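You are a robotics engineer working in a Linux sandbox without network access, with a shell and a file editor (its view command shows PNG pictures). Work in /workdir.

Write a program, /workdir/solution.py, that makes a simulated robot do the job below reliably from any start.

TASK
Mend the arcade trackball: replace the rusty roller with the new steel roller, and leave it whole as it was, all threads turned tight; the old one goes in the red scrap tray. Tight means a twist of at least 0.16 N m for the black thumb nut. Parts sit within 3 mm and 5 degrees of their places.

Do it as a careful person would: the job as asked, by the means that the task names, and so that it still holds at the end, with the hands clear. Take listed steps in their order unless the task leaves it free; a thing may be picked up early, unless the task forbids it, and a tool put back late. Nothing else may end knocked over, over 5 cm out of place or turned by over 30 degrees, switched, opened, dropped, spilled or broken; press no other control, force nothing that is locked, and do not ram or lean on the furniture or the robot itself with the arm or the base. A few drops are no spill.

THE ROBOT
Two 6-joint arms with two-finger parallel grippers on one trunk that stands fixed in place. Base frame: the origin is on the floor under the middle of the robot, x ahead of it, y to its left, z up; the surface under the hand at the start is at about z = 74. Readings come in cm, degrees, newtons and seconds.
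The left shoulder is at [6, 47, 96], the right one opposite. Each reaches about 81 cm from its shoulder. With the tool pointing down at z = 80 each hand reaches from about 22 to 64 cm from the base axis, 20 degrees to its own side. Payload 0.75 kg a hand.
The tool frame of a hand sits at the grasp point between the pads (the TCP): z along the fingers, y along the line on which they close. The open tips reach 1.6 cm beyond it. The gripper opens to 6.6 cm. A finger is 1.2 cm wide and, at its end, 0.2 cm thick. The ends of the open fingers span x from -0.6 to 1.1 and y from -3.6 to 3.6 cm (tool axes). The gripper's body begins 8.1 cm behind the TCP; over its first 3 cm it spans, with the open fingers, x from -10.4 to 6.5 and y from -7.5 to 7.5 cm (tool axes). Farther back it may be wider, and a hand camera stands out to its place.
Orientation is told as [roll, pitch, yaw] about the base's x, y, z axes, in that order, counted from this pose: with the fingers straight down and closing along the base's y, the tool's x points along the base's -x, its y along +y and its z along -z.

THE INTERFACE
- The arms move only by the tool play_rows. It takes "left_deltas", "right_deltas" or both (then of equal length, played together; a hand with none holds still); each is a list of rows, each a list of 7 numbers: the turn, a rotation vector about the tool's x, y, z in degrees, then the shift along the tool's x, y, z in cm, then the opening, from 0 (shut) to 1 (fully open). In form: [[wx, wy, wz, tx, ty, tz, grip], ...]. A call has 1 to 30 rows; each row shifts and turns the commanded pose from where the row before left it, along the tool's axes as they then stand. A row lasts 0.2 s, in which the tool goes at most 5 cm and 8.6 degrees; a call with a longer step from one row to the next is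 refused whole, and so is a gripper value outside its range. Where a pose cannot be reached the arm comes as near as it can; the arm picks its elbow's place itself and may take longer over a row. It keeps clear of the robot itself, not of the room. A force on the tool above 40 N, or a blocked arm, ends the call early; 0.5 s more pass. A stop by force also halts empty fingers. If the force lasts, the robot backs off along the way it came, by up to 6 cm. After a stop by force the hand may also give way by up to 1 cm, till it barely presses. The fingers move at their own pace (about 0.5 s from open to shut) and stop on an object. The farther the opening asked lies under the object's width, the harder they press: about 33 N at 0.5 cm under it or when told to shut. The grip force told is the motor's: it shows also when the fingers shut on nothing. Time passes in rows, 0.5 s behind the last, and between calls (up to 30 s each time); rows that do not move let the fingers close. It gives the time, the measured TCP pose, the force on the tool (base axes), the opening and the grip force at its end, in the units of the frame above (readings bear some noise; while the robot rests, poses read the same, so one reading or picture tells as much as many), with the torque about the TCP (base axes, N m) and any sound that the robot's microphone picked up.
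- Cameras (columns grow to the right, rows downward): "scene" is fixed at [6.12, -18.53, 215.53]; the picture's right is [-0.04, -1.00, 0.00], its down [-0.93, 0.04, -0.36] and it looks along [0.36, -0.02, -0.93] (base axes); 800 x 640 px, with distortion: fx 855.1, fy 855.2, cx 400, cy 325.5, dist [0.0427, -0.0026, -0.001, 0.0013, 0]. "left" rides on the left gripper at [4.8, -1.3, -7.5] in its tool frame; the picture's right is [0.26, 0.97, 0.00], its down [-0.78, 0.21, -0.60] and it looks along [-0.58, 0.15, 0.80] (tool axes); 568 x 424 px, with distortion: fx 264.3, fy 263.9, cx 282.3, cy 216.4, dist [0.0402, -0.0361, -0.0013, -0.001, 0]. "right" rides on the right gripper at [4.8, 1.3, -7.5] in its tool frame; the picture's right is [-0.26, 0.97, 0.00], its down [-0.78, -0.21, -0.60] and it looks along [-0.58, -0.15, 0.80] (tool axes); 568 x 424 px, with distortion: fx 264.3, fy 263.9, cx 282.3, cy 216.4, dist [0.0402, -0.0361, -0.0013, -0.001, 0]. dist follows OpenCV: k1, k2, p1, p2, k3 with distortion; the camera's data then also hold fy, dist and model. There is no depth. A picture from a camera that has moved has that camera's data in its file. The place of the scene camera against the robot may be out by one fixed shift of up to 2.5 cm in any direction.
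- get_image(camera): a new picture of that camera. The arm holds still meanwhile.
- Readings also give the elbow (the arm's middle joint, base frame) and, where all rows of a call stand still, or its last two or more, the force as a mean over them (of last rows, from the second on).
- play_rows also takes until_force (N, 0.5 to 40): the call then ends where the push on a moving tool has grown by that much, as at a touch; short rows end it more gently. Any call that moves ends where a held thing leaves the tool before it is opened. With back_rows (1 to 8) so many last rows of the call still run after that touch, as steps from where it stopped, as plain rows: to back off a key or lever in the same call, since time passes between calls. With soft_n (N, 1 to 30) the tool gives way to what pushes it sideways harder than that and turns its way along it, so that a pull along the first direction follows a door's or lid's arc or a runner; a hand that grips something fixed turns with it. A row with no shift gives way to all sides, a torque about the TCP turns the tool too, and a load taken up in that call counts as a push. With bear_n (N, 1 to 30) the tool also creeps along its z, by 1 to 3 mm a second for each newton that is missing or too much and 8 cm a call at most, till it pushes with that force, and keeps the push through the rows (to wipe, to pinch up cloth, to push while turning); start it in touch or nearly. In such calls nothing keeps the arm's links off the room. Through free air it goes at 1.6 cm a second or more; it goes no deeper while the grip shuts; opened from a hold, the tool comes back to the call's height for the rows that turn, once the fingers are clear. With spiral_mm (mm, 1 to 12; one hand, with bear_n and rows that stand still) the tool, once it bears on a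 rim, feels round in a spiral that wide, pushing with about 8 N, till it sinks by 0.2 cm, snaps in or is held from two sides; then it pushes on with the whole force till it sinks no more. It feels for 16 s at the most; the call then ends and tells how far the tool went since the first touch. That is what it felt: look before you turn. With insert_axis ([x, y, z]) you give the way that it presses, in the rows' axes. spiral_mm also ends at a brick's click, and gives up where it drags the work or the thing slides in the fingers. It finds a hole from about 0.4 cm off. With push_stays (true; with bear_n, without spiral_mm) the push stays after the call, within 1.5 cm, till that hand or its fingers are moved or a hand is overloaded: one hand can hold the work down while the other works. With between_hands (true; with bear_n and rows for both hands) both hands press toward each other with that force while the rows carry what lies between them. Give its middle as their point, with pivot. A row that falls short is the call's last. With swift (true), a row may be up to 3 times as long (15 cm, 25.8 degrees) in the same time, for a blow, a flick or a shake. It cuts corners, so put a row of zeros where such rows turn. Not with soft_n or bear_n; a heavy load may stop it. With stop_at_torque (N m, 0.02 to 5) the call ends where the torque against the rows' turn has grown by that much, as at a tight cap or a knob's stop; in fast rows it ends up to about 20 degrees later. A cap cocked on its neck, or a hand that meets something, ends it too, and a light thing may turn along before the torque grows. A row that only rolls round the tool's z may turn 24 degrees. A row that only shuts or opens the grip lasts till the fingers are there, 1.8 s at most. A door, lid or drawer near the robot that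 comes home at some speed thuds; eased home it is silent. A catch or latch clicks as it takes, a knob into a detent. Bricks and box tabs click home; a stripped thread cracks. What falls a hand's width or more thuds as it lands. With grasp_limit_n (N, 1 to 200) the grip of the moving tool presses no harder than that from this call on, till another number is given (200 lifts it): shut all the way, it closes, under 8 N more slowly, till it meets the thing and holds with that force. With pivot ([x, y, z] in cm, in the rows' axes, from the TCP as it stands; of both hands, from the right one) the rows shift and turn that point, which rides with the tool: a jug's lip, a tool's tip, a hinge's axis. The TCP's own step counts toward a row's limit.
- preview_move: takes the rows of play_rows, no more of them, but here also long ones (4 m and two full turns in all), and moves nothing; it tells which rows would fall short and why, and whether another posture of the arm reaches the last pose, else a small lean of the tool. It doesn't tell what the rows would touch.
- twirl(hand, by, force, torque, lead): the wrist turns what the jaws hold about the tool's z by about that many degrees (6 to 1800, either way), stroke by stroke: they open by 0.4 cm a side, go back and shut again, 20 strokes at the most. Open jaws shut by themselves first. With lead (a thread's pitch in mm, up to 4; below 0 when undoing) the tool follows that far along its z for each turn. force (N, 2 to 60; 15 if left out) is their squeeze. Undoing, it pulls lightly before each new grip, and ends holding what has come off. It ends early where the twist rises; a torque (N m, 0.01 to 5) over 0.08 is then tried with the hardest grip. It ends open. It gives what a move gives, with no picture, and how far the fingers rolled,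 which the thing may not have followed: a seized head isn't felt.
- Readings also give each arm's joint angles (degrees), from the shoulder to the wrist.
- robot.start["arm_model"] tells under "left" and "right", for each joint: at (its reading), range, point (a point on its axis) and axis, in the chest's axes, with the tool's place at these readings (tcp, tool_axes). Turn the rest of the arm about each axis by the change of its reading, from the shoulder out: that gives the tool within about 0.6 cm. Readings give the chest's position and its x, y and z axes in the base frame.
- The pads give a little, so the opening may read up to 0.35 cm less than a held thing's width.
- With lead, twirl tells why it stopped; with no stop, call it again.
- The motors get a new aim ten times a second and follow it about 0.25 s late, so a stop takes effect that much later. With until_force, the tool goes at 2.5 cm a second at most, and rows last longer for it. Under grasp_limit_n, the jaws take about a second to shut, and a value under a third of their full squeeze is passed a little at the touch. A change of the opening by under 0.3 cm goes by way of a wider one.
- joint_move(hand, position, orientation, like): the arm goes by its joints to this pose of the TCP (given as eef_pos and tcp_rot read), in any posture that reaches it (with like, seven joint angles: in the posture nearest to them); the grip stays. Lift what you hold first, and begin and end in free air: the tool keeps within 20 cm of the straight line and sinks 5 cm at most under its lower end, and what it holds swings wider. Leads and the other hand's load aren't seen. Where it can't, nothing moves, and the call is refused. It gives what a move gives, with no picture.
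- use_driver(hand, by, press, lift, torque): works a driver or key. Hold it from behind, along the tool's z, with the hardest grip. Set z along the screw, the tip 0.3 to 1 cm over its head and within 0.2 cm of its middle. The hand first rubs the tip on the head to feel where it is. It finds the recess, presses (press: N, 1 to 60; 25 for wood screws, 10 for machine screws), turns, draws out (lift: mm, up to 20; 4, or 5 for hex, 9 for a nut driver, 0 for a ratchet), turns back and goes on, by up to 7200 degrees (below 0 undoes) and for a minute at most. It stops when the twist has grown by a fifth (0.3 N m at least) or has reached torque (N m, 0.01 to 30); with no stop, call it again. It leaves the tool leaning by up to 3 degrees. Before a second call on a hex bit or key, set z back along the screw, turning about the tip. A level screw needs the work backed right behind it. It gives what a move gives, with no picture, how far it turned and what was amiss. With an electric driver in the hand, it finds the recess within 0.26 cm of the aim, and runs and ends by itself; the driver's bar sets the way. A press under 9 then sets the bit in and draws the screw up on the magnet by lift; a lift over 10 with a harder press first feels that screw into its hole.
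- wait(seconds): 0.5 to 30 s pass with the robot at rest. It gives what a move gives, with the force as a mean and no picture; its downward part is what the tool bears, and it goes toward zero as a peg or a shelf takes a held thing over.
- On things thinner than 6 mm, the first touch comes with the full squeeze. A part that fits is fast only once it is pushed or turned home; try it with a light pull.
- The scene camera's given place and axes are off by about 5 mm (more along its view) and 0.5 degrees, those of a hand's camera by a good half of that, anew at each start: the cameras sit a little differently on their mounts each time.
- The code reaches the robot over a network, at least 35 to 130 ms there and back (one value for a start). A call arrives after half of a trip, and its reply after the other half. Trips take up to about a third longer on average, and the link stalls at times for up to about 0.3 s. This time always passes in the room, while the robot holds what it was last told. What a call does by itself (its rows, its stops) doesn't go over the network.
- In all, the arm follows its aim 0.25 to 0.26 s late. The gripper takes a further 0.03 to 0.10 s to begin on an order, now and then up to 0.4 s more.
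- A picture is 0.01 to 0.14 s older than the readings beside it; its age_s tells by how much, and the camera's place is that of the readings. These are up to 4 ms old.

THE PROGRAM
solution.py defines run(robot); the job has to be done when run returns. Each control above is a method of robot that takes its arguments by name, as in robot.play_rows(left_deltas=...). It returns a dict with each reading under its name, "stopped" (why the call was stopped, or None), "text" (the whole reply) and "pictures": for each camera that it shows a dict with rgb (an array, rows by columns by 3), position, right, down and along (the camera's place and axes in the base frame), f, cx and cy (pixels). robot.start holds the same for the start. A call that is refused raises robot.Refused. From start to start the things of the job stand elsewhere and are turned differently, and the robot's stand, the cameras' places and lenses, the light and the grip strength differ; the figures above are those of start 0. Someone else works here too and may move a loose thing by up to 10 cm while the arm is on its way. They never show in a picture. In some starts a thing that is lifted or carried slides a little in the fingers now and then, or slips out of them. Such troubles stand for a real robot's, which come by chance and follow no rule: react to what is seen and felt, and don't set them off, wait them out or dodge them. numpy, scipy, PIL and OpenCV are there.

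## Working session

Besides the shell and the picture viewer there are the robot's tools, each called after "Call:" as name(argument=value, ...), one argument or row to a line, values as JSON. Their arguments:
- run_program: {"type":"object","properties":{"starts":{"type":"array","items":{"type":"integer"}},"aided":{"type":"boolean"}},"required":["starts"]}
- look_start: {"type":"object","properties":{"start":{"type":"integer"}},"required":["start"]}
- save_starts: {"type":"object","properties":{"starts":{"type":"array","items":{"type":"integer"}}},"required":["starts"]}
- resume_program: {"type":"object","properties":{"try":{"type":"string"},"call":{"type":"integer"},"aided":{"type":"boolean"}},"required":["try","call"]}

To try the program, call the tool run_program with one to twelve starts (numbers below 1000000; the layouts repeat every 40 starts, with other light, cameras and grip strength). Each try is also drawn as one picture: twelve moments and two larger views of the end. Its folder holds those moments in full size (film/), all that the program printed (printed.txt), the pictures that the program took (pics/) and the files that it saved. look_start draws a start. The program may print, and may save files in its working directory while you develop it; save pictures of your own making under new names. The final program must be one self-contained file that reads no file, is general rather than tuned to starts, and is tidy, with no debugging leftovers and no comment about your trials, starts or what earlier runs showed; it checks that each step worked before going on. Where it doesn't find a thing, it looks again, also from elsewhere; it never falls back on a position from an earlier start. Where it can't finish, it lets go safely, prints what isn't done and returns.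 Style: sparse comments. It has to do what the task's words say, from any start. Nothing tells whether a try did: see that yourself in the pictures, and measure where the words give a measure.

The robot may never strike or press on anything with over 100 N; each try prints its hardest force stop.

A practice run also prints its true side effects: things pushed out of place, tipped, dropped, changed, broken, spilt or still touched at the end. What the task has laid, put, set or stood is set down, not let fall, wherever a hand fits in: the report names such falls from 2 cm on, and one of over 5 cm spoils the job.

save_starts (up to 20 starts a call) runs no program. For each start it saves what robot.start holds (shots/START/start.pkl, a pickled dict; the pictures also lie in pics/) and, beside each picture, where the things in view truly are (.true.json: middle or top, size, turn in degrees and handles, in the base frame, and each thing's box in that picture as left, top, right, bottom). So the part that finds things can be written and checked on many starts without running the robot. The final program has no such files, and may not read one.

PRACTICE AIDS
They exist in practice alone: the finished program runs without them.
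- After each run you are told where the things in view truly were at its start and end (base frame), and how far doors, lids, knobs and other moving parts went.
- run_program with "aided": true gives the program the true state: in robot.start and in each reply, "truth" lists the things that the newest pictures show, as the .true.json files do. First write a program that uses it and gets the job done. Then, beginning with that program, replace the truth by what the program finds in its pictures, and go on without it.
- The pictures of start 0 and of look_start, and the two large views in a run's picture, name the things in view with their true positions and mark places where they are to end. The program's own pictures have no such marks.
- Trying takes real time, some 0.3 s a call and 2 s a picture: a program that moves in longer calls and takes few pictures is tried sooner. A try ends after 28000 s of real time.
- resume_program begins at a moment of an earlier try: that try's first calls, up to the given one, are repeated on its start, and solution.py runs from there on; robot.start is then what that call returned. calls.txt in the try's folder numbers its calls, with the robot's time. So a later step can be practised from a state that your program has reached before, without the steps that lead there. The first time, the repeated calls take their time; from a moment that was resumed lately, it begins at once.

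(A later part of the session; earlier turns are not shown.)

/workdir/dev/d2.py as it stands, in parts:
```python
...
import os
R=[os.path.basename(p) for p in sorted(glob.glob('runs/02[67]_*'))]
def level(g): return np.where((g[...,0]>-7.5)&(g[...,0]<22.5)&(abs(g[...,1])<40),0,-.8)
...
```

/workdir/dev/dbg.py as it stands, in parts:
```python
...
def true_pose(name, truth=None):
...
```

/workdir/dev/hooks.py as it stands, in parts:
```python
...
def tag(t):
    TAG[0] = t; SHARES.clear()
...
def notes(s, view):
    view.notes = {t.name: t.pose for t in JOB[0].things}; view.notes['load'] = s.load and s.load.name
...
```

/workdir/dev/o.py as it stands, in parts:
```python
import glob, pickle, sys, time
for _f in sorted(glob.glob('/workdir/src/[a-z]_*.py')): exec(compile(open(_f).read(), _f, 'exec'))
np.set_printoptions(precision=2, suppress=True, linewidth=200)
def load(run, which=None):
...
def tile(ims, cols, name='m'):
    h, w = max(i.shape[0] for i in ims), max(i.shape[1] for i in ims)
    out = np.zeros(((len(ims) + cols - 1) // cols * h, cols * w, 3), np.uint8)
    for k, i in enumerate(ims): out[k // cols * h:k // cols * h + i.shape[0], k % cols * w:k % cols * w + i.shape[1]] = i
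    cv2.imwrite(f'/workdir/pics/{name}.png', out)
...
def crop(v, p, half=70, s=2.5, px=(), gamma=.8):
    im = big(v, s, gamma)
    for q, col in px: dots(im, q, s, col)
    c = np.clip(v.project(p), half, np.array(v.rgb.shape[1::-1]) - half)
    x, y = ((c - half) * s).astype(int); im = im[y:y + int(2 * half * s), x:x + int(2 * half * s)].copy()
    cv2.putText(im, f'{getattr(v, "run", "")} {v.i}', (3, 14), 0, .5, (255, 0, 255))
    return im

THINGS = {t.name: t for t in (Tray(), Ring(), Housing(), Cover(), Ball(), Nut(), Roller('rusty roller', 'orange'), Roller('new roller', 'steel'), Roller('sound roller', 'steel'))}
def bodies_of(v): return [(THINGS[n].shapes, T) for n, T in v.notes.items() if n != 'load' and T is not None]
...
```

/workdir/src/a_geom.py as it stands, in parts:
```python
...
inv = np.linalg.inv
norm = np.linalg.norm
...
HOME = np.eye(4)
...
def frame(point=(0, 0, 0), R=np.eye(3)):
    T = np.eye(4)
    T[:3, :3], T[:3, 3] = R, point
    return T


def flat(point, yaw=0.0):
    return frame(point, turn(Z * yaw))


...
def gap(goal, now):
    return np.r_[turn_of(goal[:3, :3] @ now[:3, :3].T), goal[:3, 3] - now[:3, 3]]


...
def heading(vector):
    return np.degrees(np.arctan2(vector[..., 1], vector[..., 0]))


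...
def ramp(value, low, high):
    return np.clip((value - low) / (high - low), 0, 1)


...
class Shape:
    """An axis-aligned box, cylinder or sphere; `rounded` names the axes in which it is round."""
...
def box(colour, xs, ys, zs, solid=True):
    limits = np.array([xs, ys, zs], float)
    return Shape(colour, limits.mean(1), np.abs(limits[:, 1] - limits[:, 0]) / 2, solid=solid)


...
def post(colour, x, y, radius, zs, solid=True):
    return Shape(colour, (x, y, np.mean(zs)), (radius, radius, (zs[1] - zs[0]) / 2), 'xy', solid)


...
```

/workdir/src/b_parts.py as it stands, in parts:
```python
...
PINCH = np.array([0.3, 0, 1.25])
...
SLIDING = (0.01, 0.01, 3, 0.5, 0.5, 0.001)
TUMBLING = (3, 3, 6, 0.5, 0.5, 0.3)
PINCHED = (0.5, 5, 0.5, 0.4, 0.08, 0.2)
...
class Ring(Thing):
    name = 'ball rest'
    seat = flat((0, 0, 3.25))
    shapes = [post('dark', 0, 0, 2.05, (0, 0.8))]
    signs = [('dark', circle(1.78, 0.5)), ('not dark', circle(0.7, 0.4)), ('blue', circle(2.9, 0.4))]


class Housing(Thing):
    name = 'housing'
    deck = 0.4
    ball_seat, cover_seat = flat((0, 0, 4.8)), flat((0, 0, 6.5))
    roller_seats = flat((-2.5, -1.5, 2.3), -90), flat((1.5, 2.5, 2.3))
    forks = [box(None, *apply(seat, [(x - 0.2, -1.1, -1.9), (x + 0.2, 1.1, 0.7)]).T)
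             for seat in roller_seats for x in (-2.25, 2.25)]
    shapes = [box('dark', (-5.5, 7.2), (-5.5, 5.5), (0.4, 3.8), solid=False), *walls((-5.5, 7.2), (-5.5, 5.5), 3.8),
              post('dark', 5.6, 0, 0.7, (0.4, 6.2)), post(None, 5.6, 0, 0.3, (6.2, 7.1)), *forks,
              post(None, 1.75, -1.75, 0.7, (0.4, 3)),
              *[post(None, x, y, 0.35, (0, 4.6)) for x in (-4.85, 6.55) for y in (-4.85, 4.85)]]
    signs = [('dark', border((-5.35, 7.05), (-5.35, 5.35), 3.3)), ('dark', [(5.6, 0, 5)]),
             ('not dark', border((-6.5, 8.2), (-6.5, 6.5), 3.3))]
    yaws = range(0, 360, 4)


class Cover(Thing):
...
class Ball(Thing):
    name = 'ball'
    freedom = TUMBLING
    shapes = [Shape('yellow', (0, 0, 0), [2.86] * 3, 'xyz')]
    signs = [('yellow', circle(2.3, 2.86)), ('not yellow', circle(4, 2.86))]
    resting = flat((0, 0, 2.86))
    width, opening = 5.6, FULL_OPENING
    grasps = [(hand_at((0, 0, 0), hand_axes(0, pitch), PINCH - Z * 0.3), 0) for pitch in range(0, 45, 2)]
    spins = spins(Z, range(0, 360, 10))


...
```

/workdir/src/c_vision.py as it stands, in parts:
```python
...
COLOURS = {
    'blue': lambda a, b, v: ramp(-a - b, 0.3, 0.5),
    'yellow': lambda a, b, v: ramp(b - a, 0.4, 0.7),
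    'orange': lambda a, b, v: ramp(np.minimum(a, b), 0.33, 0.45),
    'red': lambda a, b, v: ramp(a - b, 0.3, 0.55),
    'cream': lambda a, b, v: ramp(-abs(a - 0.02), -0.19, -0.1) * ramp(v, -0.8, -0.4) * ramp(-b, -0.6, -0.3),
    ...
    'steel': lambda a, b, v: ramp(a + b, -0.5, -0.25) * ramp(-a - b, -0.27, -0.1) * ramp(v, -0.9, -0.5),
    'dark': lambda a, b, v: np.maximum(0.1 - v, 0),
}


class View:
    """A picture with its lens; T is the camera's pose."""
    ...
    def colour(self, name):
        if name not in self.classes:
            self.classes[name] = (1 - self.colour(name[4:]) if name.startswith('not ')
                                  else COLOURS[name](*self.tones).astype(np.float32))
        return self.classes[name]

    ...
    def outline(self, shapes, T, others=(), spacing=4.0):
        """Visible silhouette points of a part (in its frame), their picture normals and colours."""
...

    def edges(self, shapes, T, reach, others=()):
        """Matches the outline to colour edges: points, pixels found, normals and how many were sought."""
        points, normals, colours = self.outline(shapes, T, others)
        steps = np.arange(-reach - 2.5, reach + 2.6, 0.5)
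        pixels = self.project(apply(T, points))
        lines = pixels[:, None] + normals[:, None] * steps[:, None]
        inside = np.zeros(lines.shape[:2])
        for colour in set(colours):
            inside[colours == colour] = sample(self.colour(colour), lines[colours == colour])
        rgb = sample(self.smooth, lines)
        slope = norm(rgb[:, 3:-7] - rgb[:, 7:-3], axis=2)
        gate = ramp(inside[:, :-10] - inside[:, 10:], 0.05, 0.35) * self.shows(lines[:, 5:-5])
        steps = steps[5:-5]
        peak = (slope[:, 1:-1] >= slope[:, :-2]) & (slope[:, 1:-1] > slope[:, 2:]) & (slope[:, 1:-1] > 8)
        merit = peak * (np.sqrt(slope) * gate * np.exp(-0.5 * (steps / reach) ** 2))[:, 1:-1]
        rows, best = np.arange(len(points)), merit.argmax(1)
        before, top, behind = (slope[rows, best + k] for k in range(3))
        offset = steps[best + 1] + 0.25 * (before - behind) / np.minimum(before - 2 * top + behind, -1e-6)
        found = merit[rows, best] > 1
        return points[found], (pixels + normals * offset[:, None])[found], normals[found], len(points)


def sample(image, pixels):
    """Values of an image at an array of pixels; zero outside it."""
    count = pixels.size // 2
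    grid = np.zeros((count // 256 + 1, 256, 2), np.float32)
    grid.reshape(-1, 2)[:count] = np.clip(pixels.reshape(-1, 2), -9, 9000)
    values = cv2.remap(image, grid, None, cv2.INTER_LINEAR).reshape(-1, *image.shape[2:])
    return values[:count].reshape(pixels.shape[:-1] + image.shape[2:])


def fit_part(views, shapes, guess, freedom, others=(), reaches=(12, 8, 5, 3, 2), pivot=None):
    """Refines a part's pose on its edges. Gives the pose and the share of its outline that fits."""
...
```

View /workdir/pics/m.png

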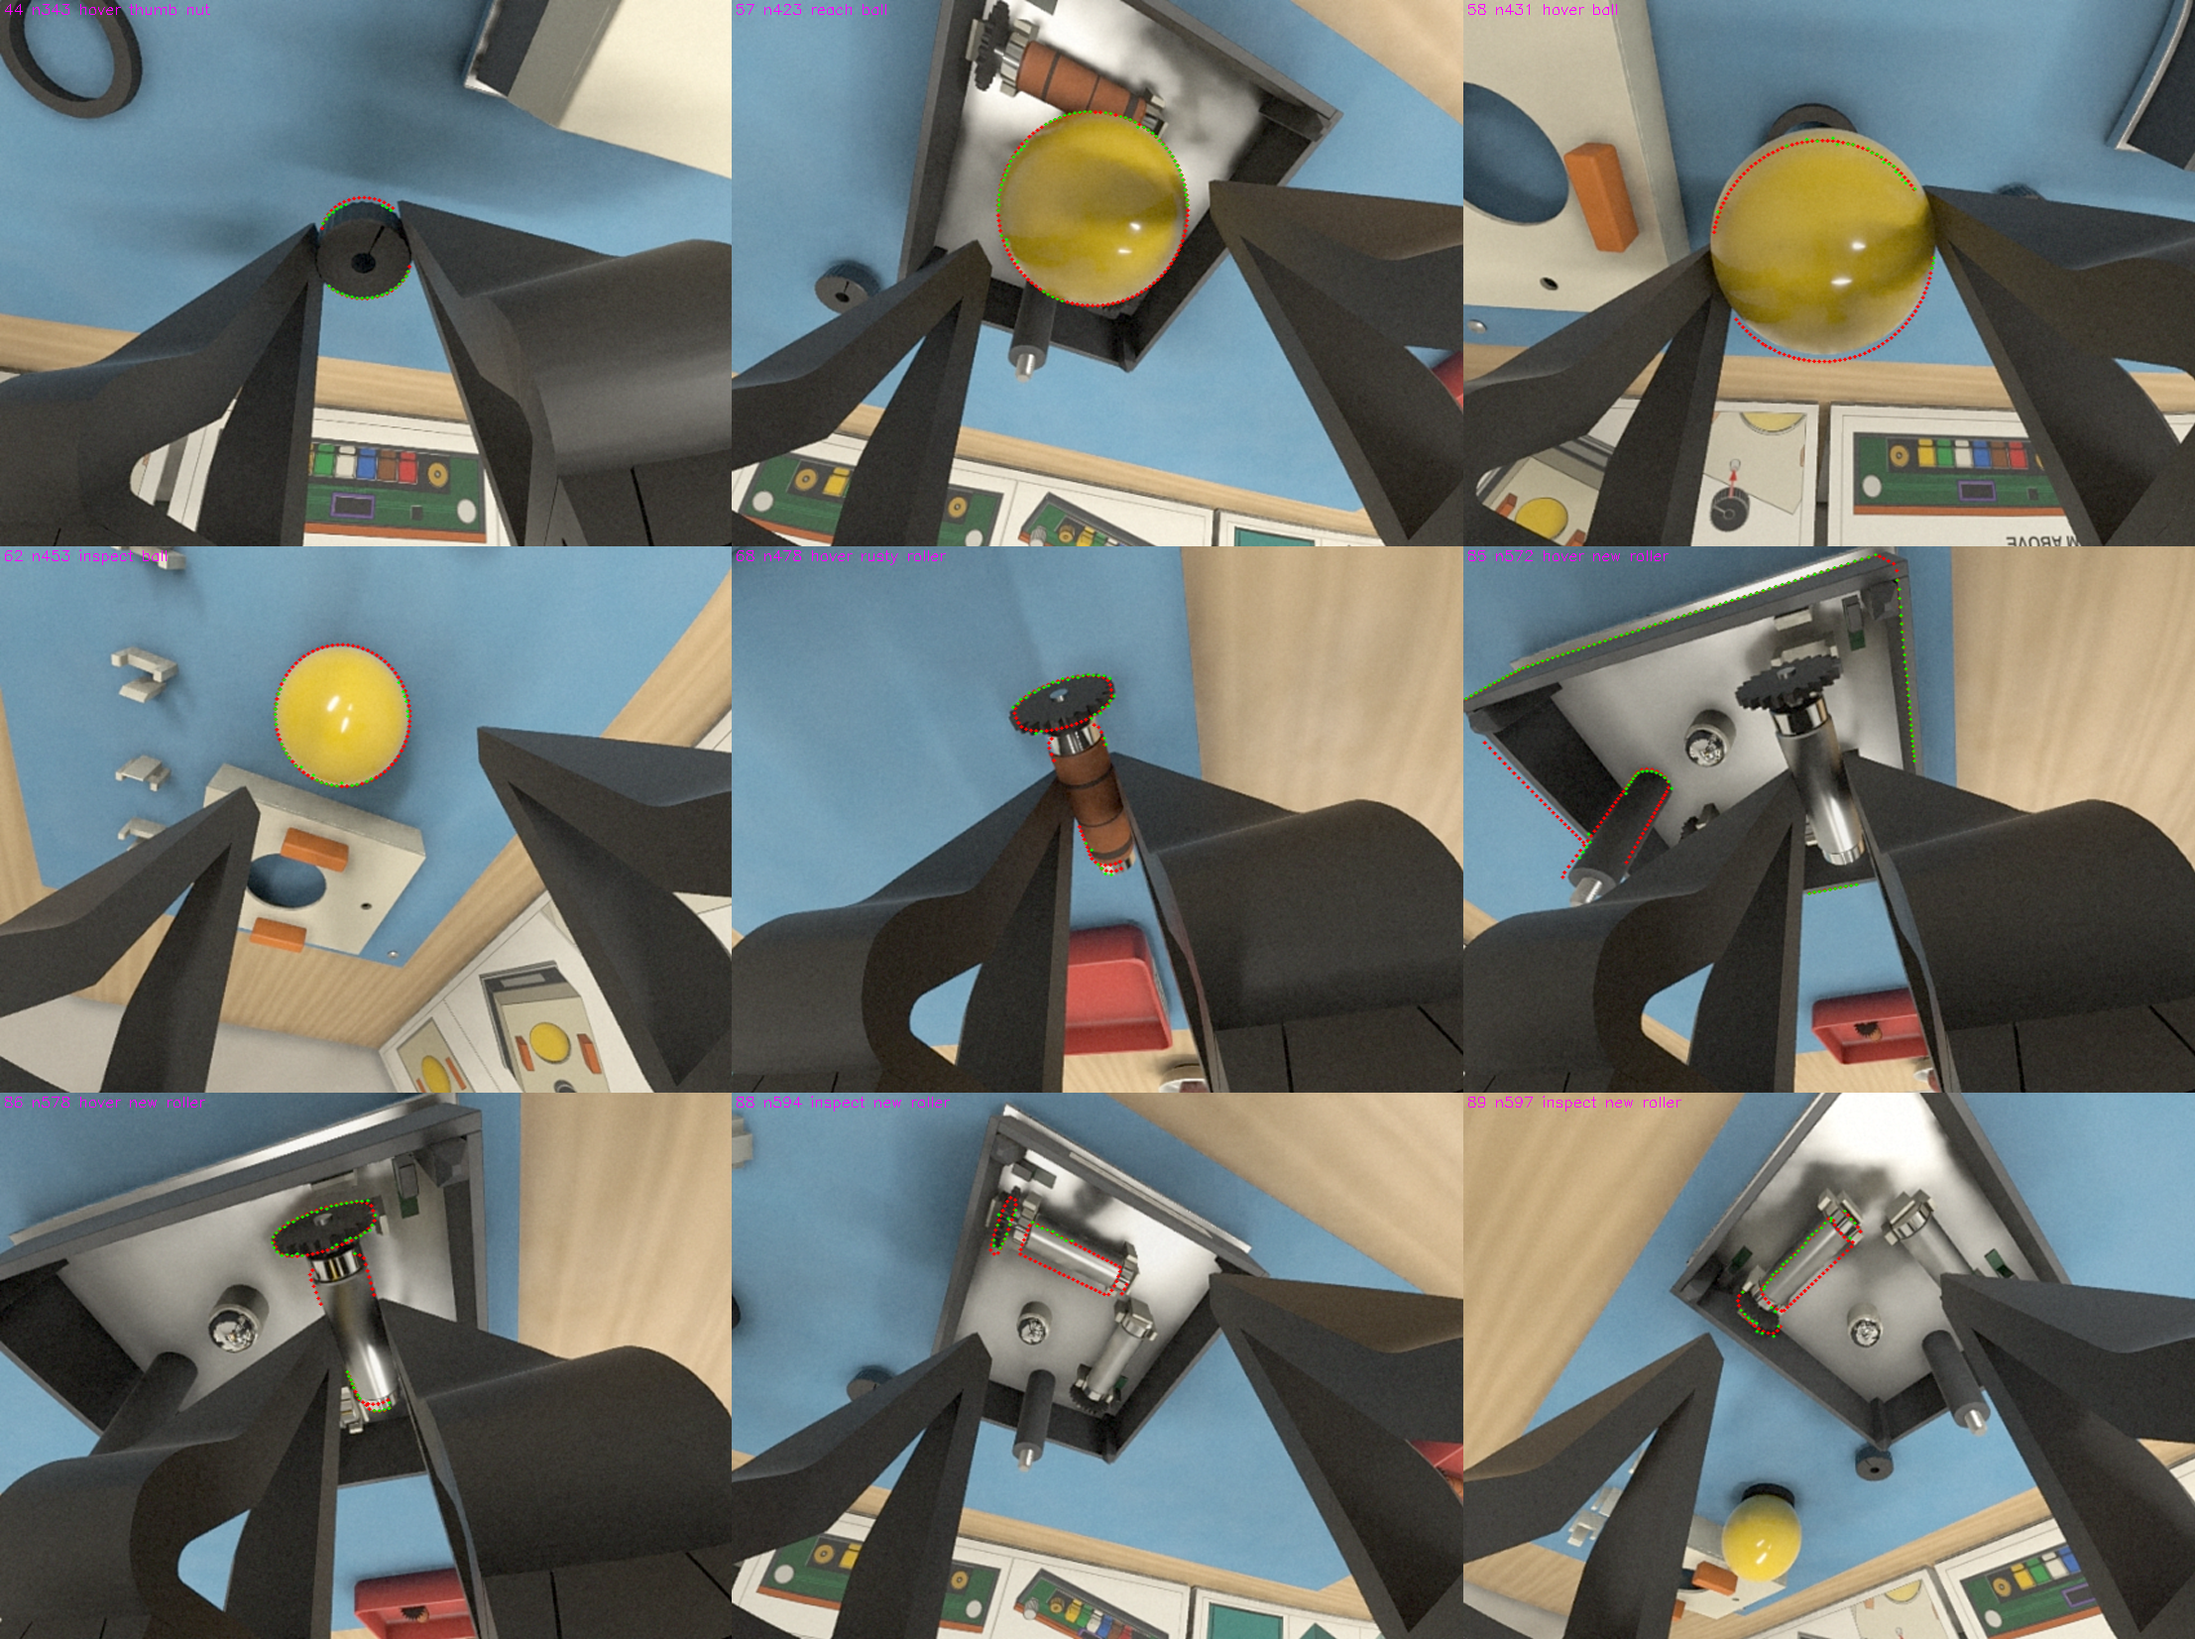

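```bash
cd /workdir && cat > dev/d4.py <<'E'
exec(open('dev/o.py').read())
V=load('030_start6',lambda i,d:d['n']>410 and d['n']<630 and d['notes'])
W=load('023')
H=flat((.2,-.1,0),-1.2)
for v in W: v.notes={'housing':H,'sound roller':H@Housing.roller_seats[1],'ball':H@Housing.ball_seat if v.i<3 else None,'load':None}
COLOURS['black']=lambda a,b,v: np.maximum(ramp(-v,.6,1.),ramp(-v,.05,.35)*(1-COLOURS['ground'](a,b,v)))
COLOURS['black2']=lambda a,b,v: np.maximum(ramp(-v,.2,1.1),ramp(-v,.05,.35)*(1-COLOURS['ground'](a,b,v)))
COLOURS['golden']=lambda a,b,v: ramp(b,0,.7)
COLOURS['golden2']=lambda a,b,v: ramp(b,-.2,1.)*ramp(v,-1.2,-.6)*1.5
Ht=flat((.15,-.27,0),-.8)
for col in ('dark','black','black2'):
    for s in Housing.shapes:
        if s.colour: s.colour=col
    out=[]
    for v in V[::2]+W[:3]+W[11:]:
        T=Ht if v.run!='023' else H
        if len(v.outline(Housing.shapes,T,bodies_of(v))[0])<100: continue
        P,sh=fit_part([v],Housing.shapes,T,SLIDING,bodies_of(v)); out.append((norm((P-T)[:2,3]),sh))
    print(col,'\n',np.array(out).T,np.mean(out,0))
for col in ('yellow','golden','golden2'):
    Ball.shapes[0].colour=col; out=[]
    for v in V[:10]+W[:3]:
        T=v.notes['ball']
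        P,sh=fit_part([v],Ball.shapes,T,SLIDING,bodies_of(v)); out.append((norm((P-T)[:2,3]),sh))
    print(col,'\n',np.array(out).T,np.mean(out,0))
E
python3 dev/d4.py
```

```text
dark 
 [[0.23 0.02 0.02 0.07 0.73 0.05 0.25 0.04 0.03 0.21 0.16 0.4  0.02 0.02 0.04 0.03 0.07 0.07 0.05 0.31 0.23 0.04 0.03 0.24 0.32]
 [0.62 0.82 0.9  0.63 0.49 0.78 0.64 0.74 0.89 0.73 0.52 0.38 0.86 0.78 0.84 0.85 0.83 0.77 0.8  0.67 0.44 0.8  0.78 0.45 0.77]] [0.15 0.71]
black 
 [[0.05 0.02 0.02 0.08 0.73 0.04 0.04 0.04 0.03 0.09 0.1  0.4  0.02 0.02 0.04 0.02 0.06 0.08 0.05 0.02 0.02 0.05 0.04 0.01 0.02]
 [0.89 0.89 0.83 0.75 0.49 0.84 0.79 0.84 0.79 0.92 0.93 0.49 0.85 0.87 0.88 0.93 0.91 0.77 0.88 0.89 0.94 0.68 0.79 0.72 0.83]] [0.08 0.82]
black2 
 [[0.05 0.02 0.02 0.08 0.73 0.04 0.04 0.04 0.03 0.09 0.1  0.4  0.02 0.02 0.04 0.02 0.06 0.08 0.05 0.02 0.02 0.05 0.05 0.01 0.02]
 [0.89 0.89 0.83 0.75 0.49 0.84 0.79 0.84 0.79 0.92 0.93 0.5  0.85 0.87 0.88 0.93 0.91 0.77 0.88 0.89 0.95 0.68 0.79 0.72 0.84]] [0.08 0.82]
yellow 
 [[0.   0.05 0.01 0.24 0.22 0.12 0.06 0.1  0.   0.   0.03 0.11 0.08]
 [0.   0.84 0.47 0.14 0.15 0.35 0.36 0.26 0.   0.   0.75 0.46 0.29]] [0.08 0.31]
golden 
 [[0.   0.05 0.01 0.04 0.03 0.07 0.01 0.04 0.   0.   0.02 0.05 0.01]
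 [0.   0.96 0.9  0.97 0.97 0.96 0.88 1.   0.   0.   0.85 0.88 0.75]] [0.03 0.7 ]
golden2 
 [[0.   0.05 0.01 0.04 0.03 0.07 0.01 0.04 0.   0.   0.02 0.05 0.01]
 [0.   0.95 0.96 0.96 0.98 0.96 0.88 1.   0.   0.   0.95 0.91 0.87]] [0.02 0.72]
```

```bash
cd /workdir && python3 - <<'E'
def sub(f, a, b):
    s=open(f).read(); assert s.count(a)==1, (f,a,s.count(a)); open(f,'w').write(s.replace(a,b))
A,B,C,D='src/a_geom.py','src/b_parts.py','src/c_vision.py','src/d_arm.py'
sub(C,"""    'orange':""","""    'yellowish': lambda a, b, v: 1.5 * ramp(b, -0.2, 1) * ramp(v, -1.2, -0.6),
    'orange':""")
sub(C,"""    'dark': lambda a, b, v: np.maximum(0.1 - v, 0),
""","""    'dark': lambda a, b, v: np.maximum(0.1 - v, 0),
    'black': lambda a, b, v: np.maximum(ramp(-v, 0.2, 1.1), ramp(-v, 0.05, 0.35) * (1 - COLOURS['ground'](a, b, v))),
""")
sub(B,"box('dark', (-5.5, 7.2)","box('black', (-5.5, 7.2)")
sub(B,"post('dark', 5.6, 0, 0.7","post('black', 5.6, 0, 0.7")
sub(B,"Shape('yellow',","Shape('yellowish',")
sub(B,"(0, 0, 3.25)","(0, 0, 3.1)")
E
cat > dev/ed.py <<'E'
def sub(f, a, b):
    s=open(f).read(); assert s.count(a)==1, (f,a,s.count(a)); open(f,'w').write(s.replace(a,b))
def between(f, a, b, new):
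    s=open(f).read(); i=s.index(a); j=s.index(b,i+1) if b else len(s); open(f,'w').write(s[:i]+new+s[j:])
A,B,C,D,E,F=['/workdir/src/'+n+'.py' for n in 'a_geom b_parts c_vision d_arm e_bench f_job'.split()]
E
cat > dev/d5.py <<'E'
exec(open('dev/o.py').read())
V=load('030_start6',lambda i,d:d['n'] in(591,594,597))
E0=load('030_start6',lambda i,d:543<d['n']<553)
W=load('023',(11,13,15))
H=flat((.2,-.1,0),-1.2); Ht=flat((.15,-.27,0),-.8)
th=THINGS['new roller']
src=open('src/c_vision.py').read()
import textwrap
body=textwrap.dedent(src[src.index('    def edges'):src.index('def sample')])
rng=np.random.default_rng(0)
for name,rep in (('now','inside[:, :-10] - inside[:, 10:]'),('.8',"inside[:, :-10] - inside[:, 10:]*np.where(colours=='steel',.8,1)[:,None]"),('any',"np.maximum(inside[:, :-10] - inside[:, 10:],(colours=='steel')[:,None]*.2*(1-sample(self.colour('ground'),lines[:,:-10])))")):
    exec(body.replace('inside[:, :-10] - inside[:, 10:]',rep)); View.edges=edges
    for vs,h,k in ((V,Ht,0),(V,Ht,1),(W,H,1),(E0,Ht,0)):
        T=h@Housing.roller_seats[k]; oth=[(Housing.shapes,h)]
        P,sh=fit_part(vs,th.shapes,T,TUMBLING,oth); P2,sh2=fit_part(vs,th.shapes,T,TUMBLING,oth,(4,3,2))
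        bad=[fit_part(vs,th.shapes,flat((*rng.uniform(-3,3,2),1.3),rng.uniform(0,360)),TUMBLING,oth)[1] for _ in range(12)]
        print(name,k,'%.2f'%sh,gap(P,T),'%.2f'%sh2,gap(P2,T),'bad %.2f %.2f'%(np.median(bad),max(bad)))
tile([crop(v,(h@Housing.roller_seats[k])[:3,3],75,3.2) for vs,h,k in ((V,Ht,0),(E0,Ht,0),(W,H,1)) for v in vs],3)
E
python3 dev/d5.py
```

```text
now 0 0.17 [ 0.27 -0.08 -1.55  0.15  0.08  0.06] 0.22 [ 0.69 -0.1  -0.99 -0.01  0.07  0.12] bad 0.08 0.32
now 1 0.40 [ 0.11 -0.84  0.92  0.03 -0.06 -0.1 ] 0.40 [ 0.08 -0.89  0.89  0.02 -0.06 -0.09] bad 0.07 0.12
now 1 0.38 [ 0.17 -0.01 -0.2  -0.06  0.03 -0.1 ] 0.37 [ 0.18 -0.2  -0.35 -0.05  0.04 -0.11] bad 0.08 0.25
now 0 0.13 [-0.81  0.05 -0.79 -0.35  0.09  0.05] 0.12 [-0.45  0.02  0.39  0.07  0.08  0.03] bad 0.09 0.16
.8 0 0.54 [ 0.19 -0.15 -0.25  0.05  0.07 -0.01] 0.51 [ 0.12 -0.23 -0.31  0.05  0.07 -0.01] bad 0.19 0.27
.8 1 0.64 [ 0.39  0.6   1.56  0.1  -0.   -0.18] 0.65 [-0.04  1.86  0.28  0.04 -0.   -0.02] bad 0.24 0.43
.8 1 0.71 [ 0.14 -0.69  1.11 -0.05 -0.03 -0.11] 0.74 [ 0.57 -0.45  0.73 -0.05 -0.02 -0.07] bad 0.21 0.32
.8 0 0.30 [-3.39 -0.05  0.22 -0.06  0.14  0.39] 0.30 [-1.   -0.08  0.    0.04  0.1  -0.08] bad 0.27 0.40
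any 0 0.66 [ 0.39 -0.48 -0.94  0.03  0.08  0.03] 0.66 [ 0.48 -0.42 -0.89  0.02  0.07  0.03] bad 0.26 0.43
any 1 0.69 [ 0.21  1.49 -0.01  0.06  0.01 -0.04] 0.71 [ 0.13  1.44 -0.09  0.06  0.02 -0.04] bad 0.29 0.39
any 1 0.78 [ 0.61 -0.48  0.52 -0.05 -0.02 -0.08] 0.75 [ 0.73 -0.39  0.45 -0.05 -0.02 -0.05] bad 0.24 0.33
any 0 0.38 [-4.09  0.12 -0.84 -0.08  0.11  0.47] 0.29 [-0.8  -0.13 -0.9  -0.03  0.07  0.08] bad 0.27 0.35
```

View /workdir/pics/m.png

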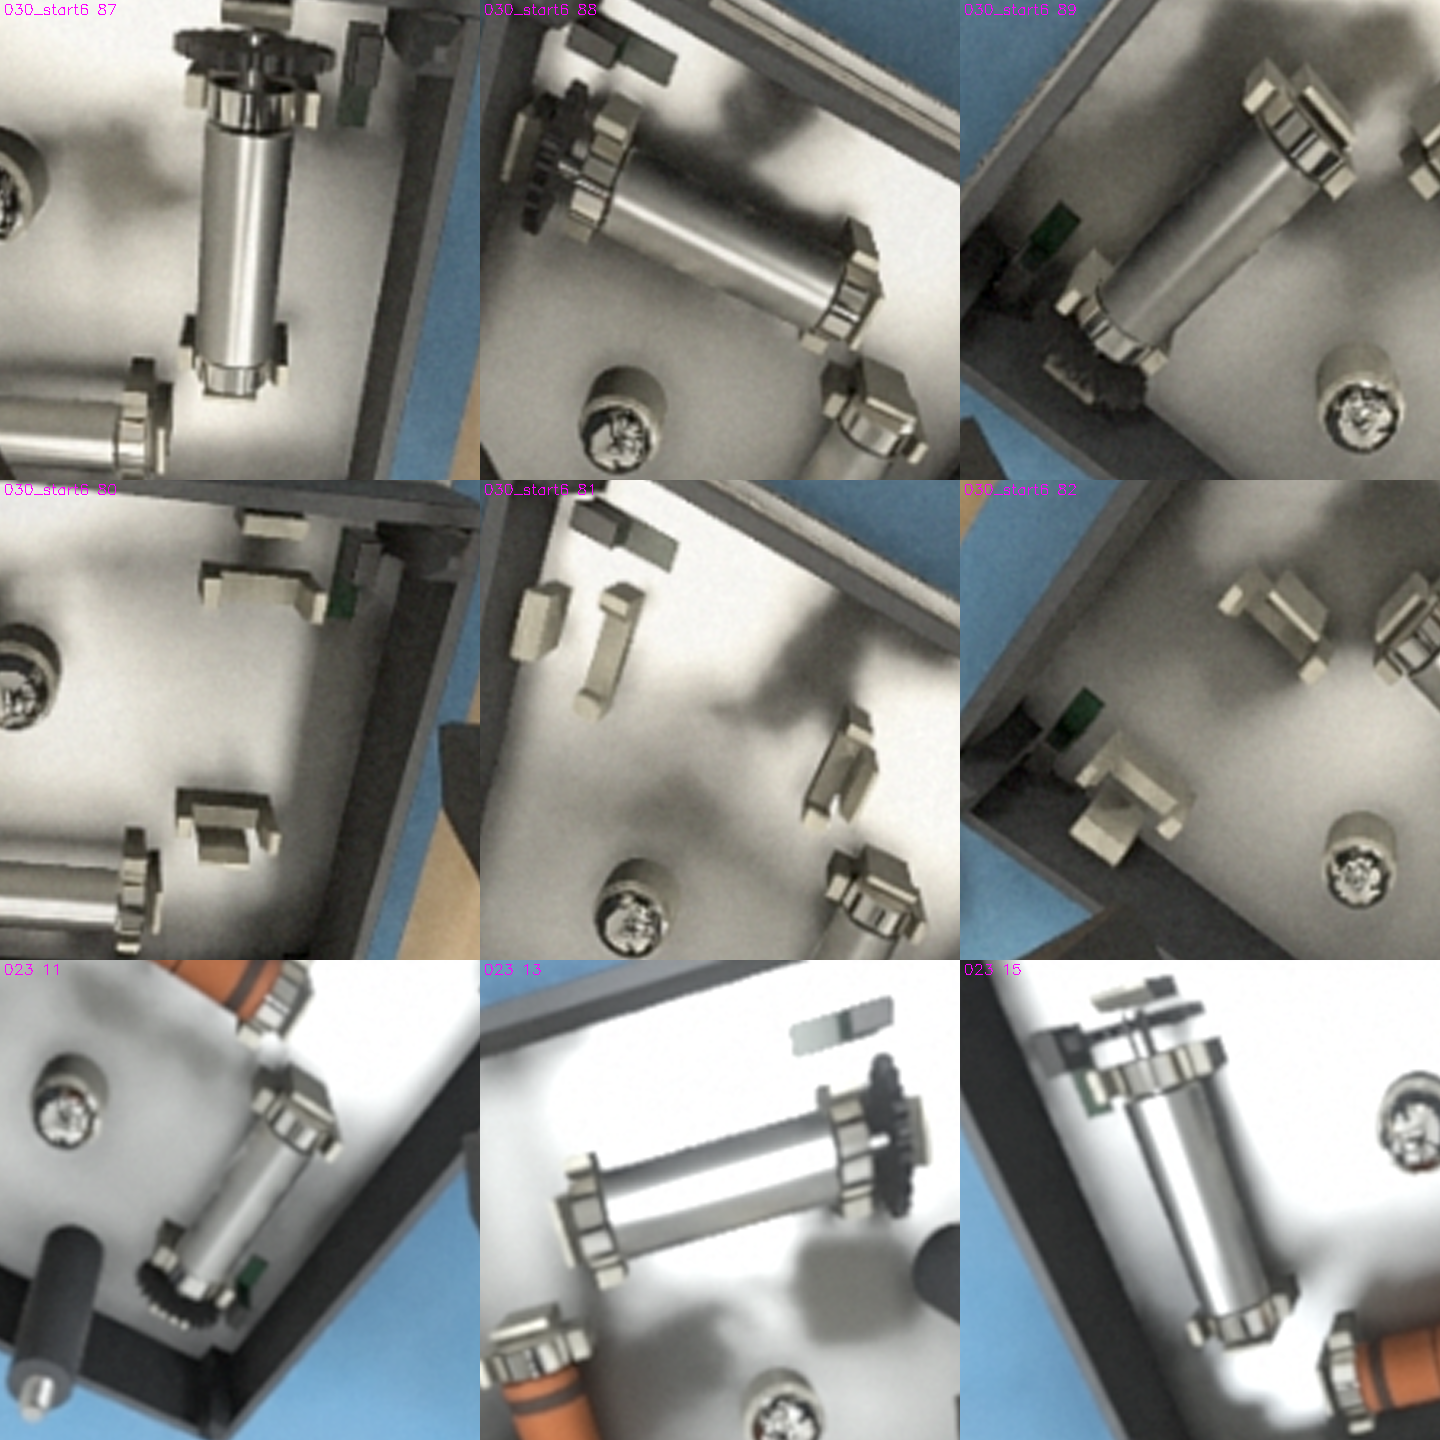

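```bash
cd /workdir && grep -n "yellowish\|'black'" src/*.py | cut -c1-150 && cat > dev/d6.py <<'E'
exec(open('dev/o.py').read())
import textwrap, os
V=load('030_start6',lambda i,d:'roller' in d['tag'] and d['n']<600)
src=open('src/c_vision.py').read()
body=textwrap.dedent(src[src.index('    def edges'):src.index('def sample')])
R=[os.path.basename(p) for p in sorted(glob.glob('runs/02[67]_*'))]
O={r:load(r,lambda i,d:d['tag'] in('new','held')) for r in R}
whole=[(Housing.shapes,HOME),(Cover.shapes,Housing.cover_seat)]
ANY="np.maximum(inside[:, :-10] - inside[:, 10:],np.isin(colours,%s)[:,None]*.2*(1-sample(self.colour('ground'),lines[:,:-10])))"
for name,rep,rw in (('now','inside[:, :-10] - inside[:, 10:]',1.1),('any',ANY%"['steel','orange']",1.1),('any',ANY%"['steel','orange']",1.14)):
    exec(body.replace('inside[:, :-10] - inside[:, 10:]',rep)); View.edges=edges
    for n in ('new roller','rusty roller'): THINGS[n].shapes[3].half[1:]=rw
    out=[]
    for v in V:
        n=v.tag.split(' ',1)[1]; T=true_pose(n,v.truth) if v.tag[0]!='h' else v.notes[n]
        out.append('%s%s%d'%(v.tag[0],n[0],100*fit_part([v],THINGS[n].shapes,T,TUMBLING,bodies_of(v))[1]))
    print(name,rw,*out)
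    th=THINGS['new roller']; E=[]
    for r,W in O.items():
        T=true_pose(th.name,W[0].truth)
        P,sh=fit_part(W[:3],th.shapes,T,TUMBLING,whole)
        fl=fit_part(W[:3],th.shapes,flat(T[:3,3],heading(T[:3,0])+180)@frame(R=th.resting[:3,:3]),TUMBLING,whole)[1]
        H0=inv(W[3].hand@frame(Z*1.6))@T
        Hh,s4=fit_part(W[4:5],th.shapes,W[4].hand@H0,PINCHED,whole,pivot=W[4].hand@frame(PINCH))
        E.append([sh,fl,fit_part(W[3:4],th.shapes,P,SLIDING,whole)[1],s4,*gap(inv(T)@P,HOME)[3:],(Hh-W[4].hand@H0)[2,3]])
    print(np.array(E).T)
E
python3 dev/d6.py
```

```text
src/b_parts.py:106:    shapes = [box('black', (-5.5, 7.2), (-5.5, 5.5), (0.4, 3.8), solid=False), *walls((-5.5, 7.2), (-5.5, 5.5), 3.8),
src/b_parts.py:107:              post('black', 5.6, 0, 0.7, (0.4, 6.2)), post(None, 5.6, 0, 0.3, (6.2, 7.1)), *forks,
src/b_parts.py:133:    shapes = [Shape('yellowish', (0, 0, 0), [2.86] * 3, 'xyz')]
src/c_vision.py:8:    'yellowish': lambda a, b, v: 1.5 * ramp(b, -0.2, 1) * ramp(v, -1.2, -0.6),
src/c_vision.py:16:    'black': lambda a, b, v: np.maximum(ramp(-v, 0.2, 1.1), ramp(-v, 0.05, 0.35) * (1 - COLOURS['ground'](a, b, v))),
now 1.1 in77 in77 in80 rr54 rr39 hr45 hr49 ir63 ir64 ir67 rr57 rr48 hr53 hr46 ir58 ir39 ir53 rn80 rn64 hn50 hn51 in29 in23 in33
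[[ 0.64  0.59  0.73  0.51  0.69  0.53  0.71  0.68  0.51  0.48  0.5   0.47]
 [ 0.39  0.38  0.61  0.37  0.5   0.3   0.42  0.38  0.3   0.39  0.53  0.3 ]
 [ 0.66  0.65  0.74  0.5   0.59  0.6   0.67  0.71  0.56  0.58  0.45  0.5 ]
 [ 0.76  0.63  0.75  0.57  0.08  0.49  0.72  0.72  0.57  0.41  0.51  0.46]
 [-0.1   0.04 -0.06 -0.05  0.03 -0.09  0.03 -0.03  0.08 -0.08 -0.19  0.05]
 [ 0.03  0.04  0.02  0.08 -0.05  0.05  0.04  0.03  0.05 -0.04  0.03 -0.01]
 [ 0.    0.07  0.11  0.17 -0.03  0.04  0.15 -0.01  0.04  0.08  0.06 -0.06]
 [ 0.    0.2   0.13  0.02 -0.1  -0.14  0.19 -0.09 -0.08 -0.15  0.05 -0.06]]
any 1.1 in86 in87 in83 rr67 rr58 hr58 hr65 ir75 ir72 ir85 rr72 rr72 hr65 hr63 ir73 ir71 ir72 rn80 rn64 hn61 hn69 in77 in51 in51
[[ 0.72  0.65  0.8   0.56  0.79  0.59  0.76  0.76  0.59  0.57  0.57  0.58]
 [ 0.47  0.47  0.67  0.51  0.53  0.34  0.52  0.46  0.39  0.42  0.48  0.35]
 [ 0.73  0.66  0.77  0.58  0.75  0.7   0.75  0.84  0.64  0.61  0.51  0.58]
 [ 0.82  0.58  0.75  0.57  0.18  0.6   0.8   0.85  0.61  0.52  0.53  0.53]
 [-0.1   0.03 -0.06 -0.01  0.03 -0.09  0.02 -0.03  0.07 -0.08 -0.13  0.07]
 [ 0.03  0.05  0.03  0.09 -0.05  0.05  0.05  0.03  0.05 -0.06  0.02  0.01]
 [ 0.   -0.01  0.1   0.11 -0.03  0.05  0.14 -0.01  0.03 -0.02 -0.   -0.13]
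 [-0.04  0.18  0.12  0.02  0.15 -0.06  0.1  -0.1  -0.11  0.01  0.1  -0.18]]
any 1.14 in83 in88 in83 rr72 rr68 hr62 hr66 ir78 ir75 ir87 rr72 rr73 hr62 hr65 ir75 ir70 ir75 rn82 rn62 hn70 hn75 in78 in49 in44
[[ 0.74  0.67  0.82  0.57  0.79  0.63  0.77  0.73  0.6   0.56  0.62  0.59]
 [ 0.49  0.46  0.65  0.5   0.51  0.35  0.52  0.48  0.39  0.39  0.46  0.34]
 [ 0.75  0.7   0.76  0.61  0.74  0.68  0.74  0.82  0.64  0.52  0.48  0.6 ]
 [ 0.82  0.57  0.8   0.62  0.18  0.64  0.83  0.87  0.68  0.51  0.62  0.6 ]
 [-0.1   0.02 -0.06 -0.01  0.03 -0.09  0.02 -0.03  0.07 -0.08 -0.12  0.07]
 [ 0.04  0.06  0.03  0.09 -0.04  0.06  0.05  0.03  0.07 -0.06  0.02  0.02]
 [-0.   -0.02  0.09  0.09 -0.05  0.04  0.13 -0.02  0.01 -0.05 -0.   -0.17]
 [-0.05  0.23  0.14 -0.    0.13 -0.21  0.18 -0.11 -0.1  -0.13  0.06 -0.17]]
```

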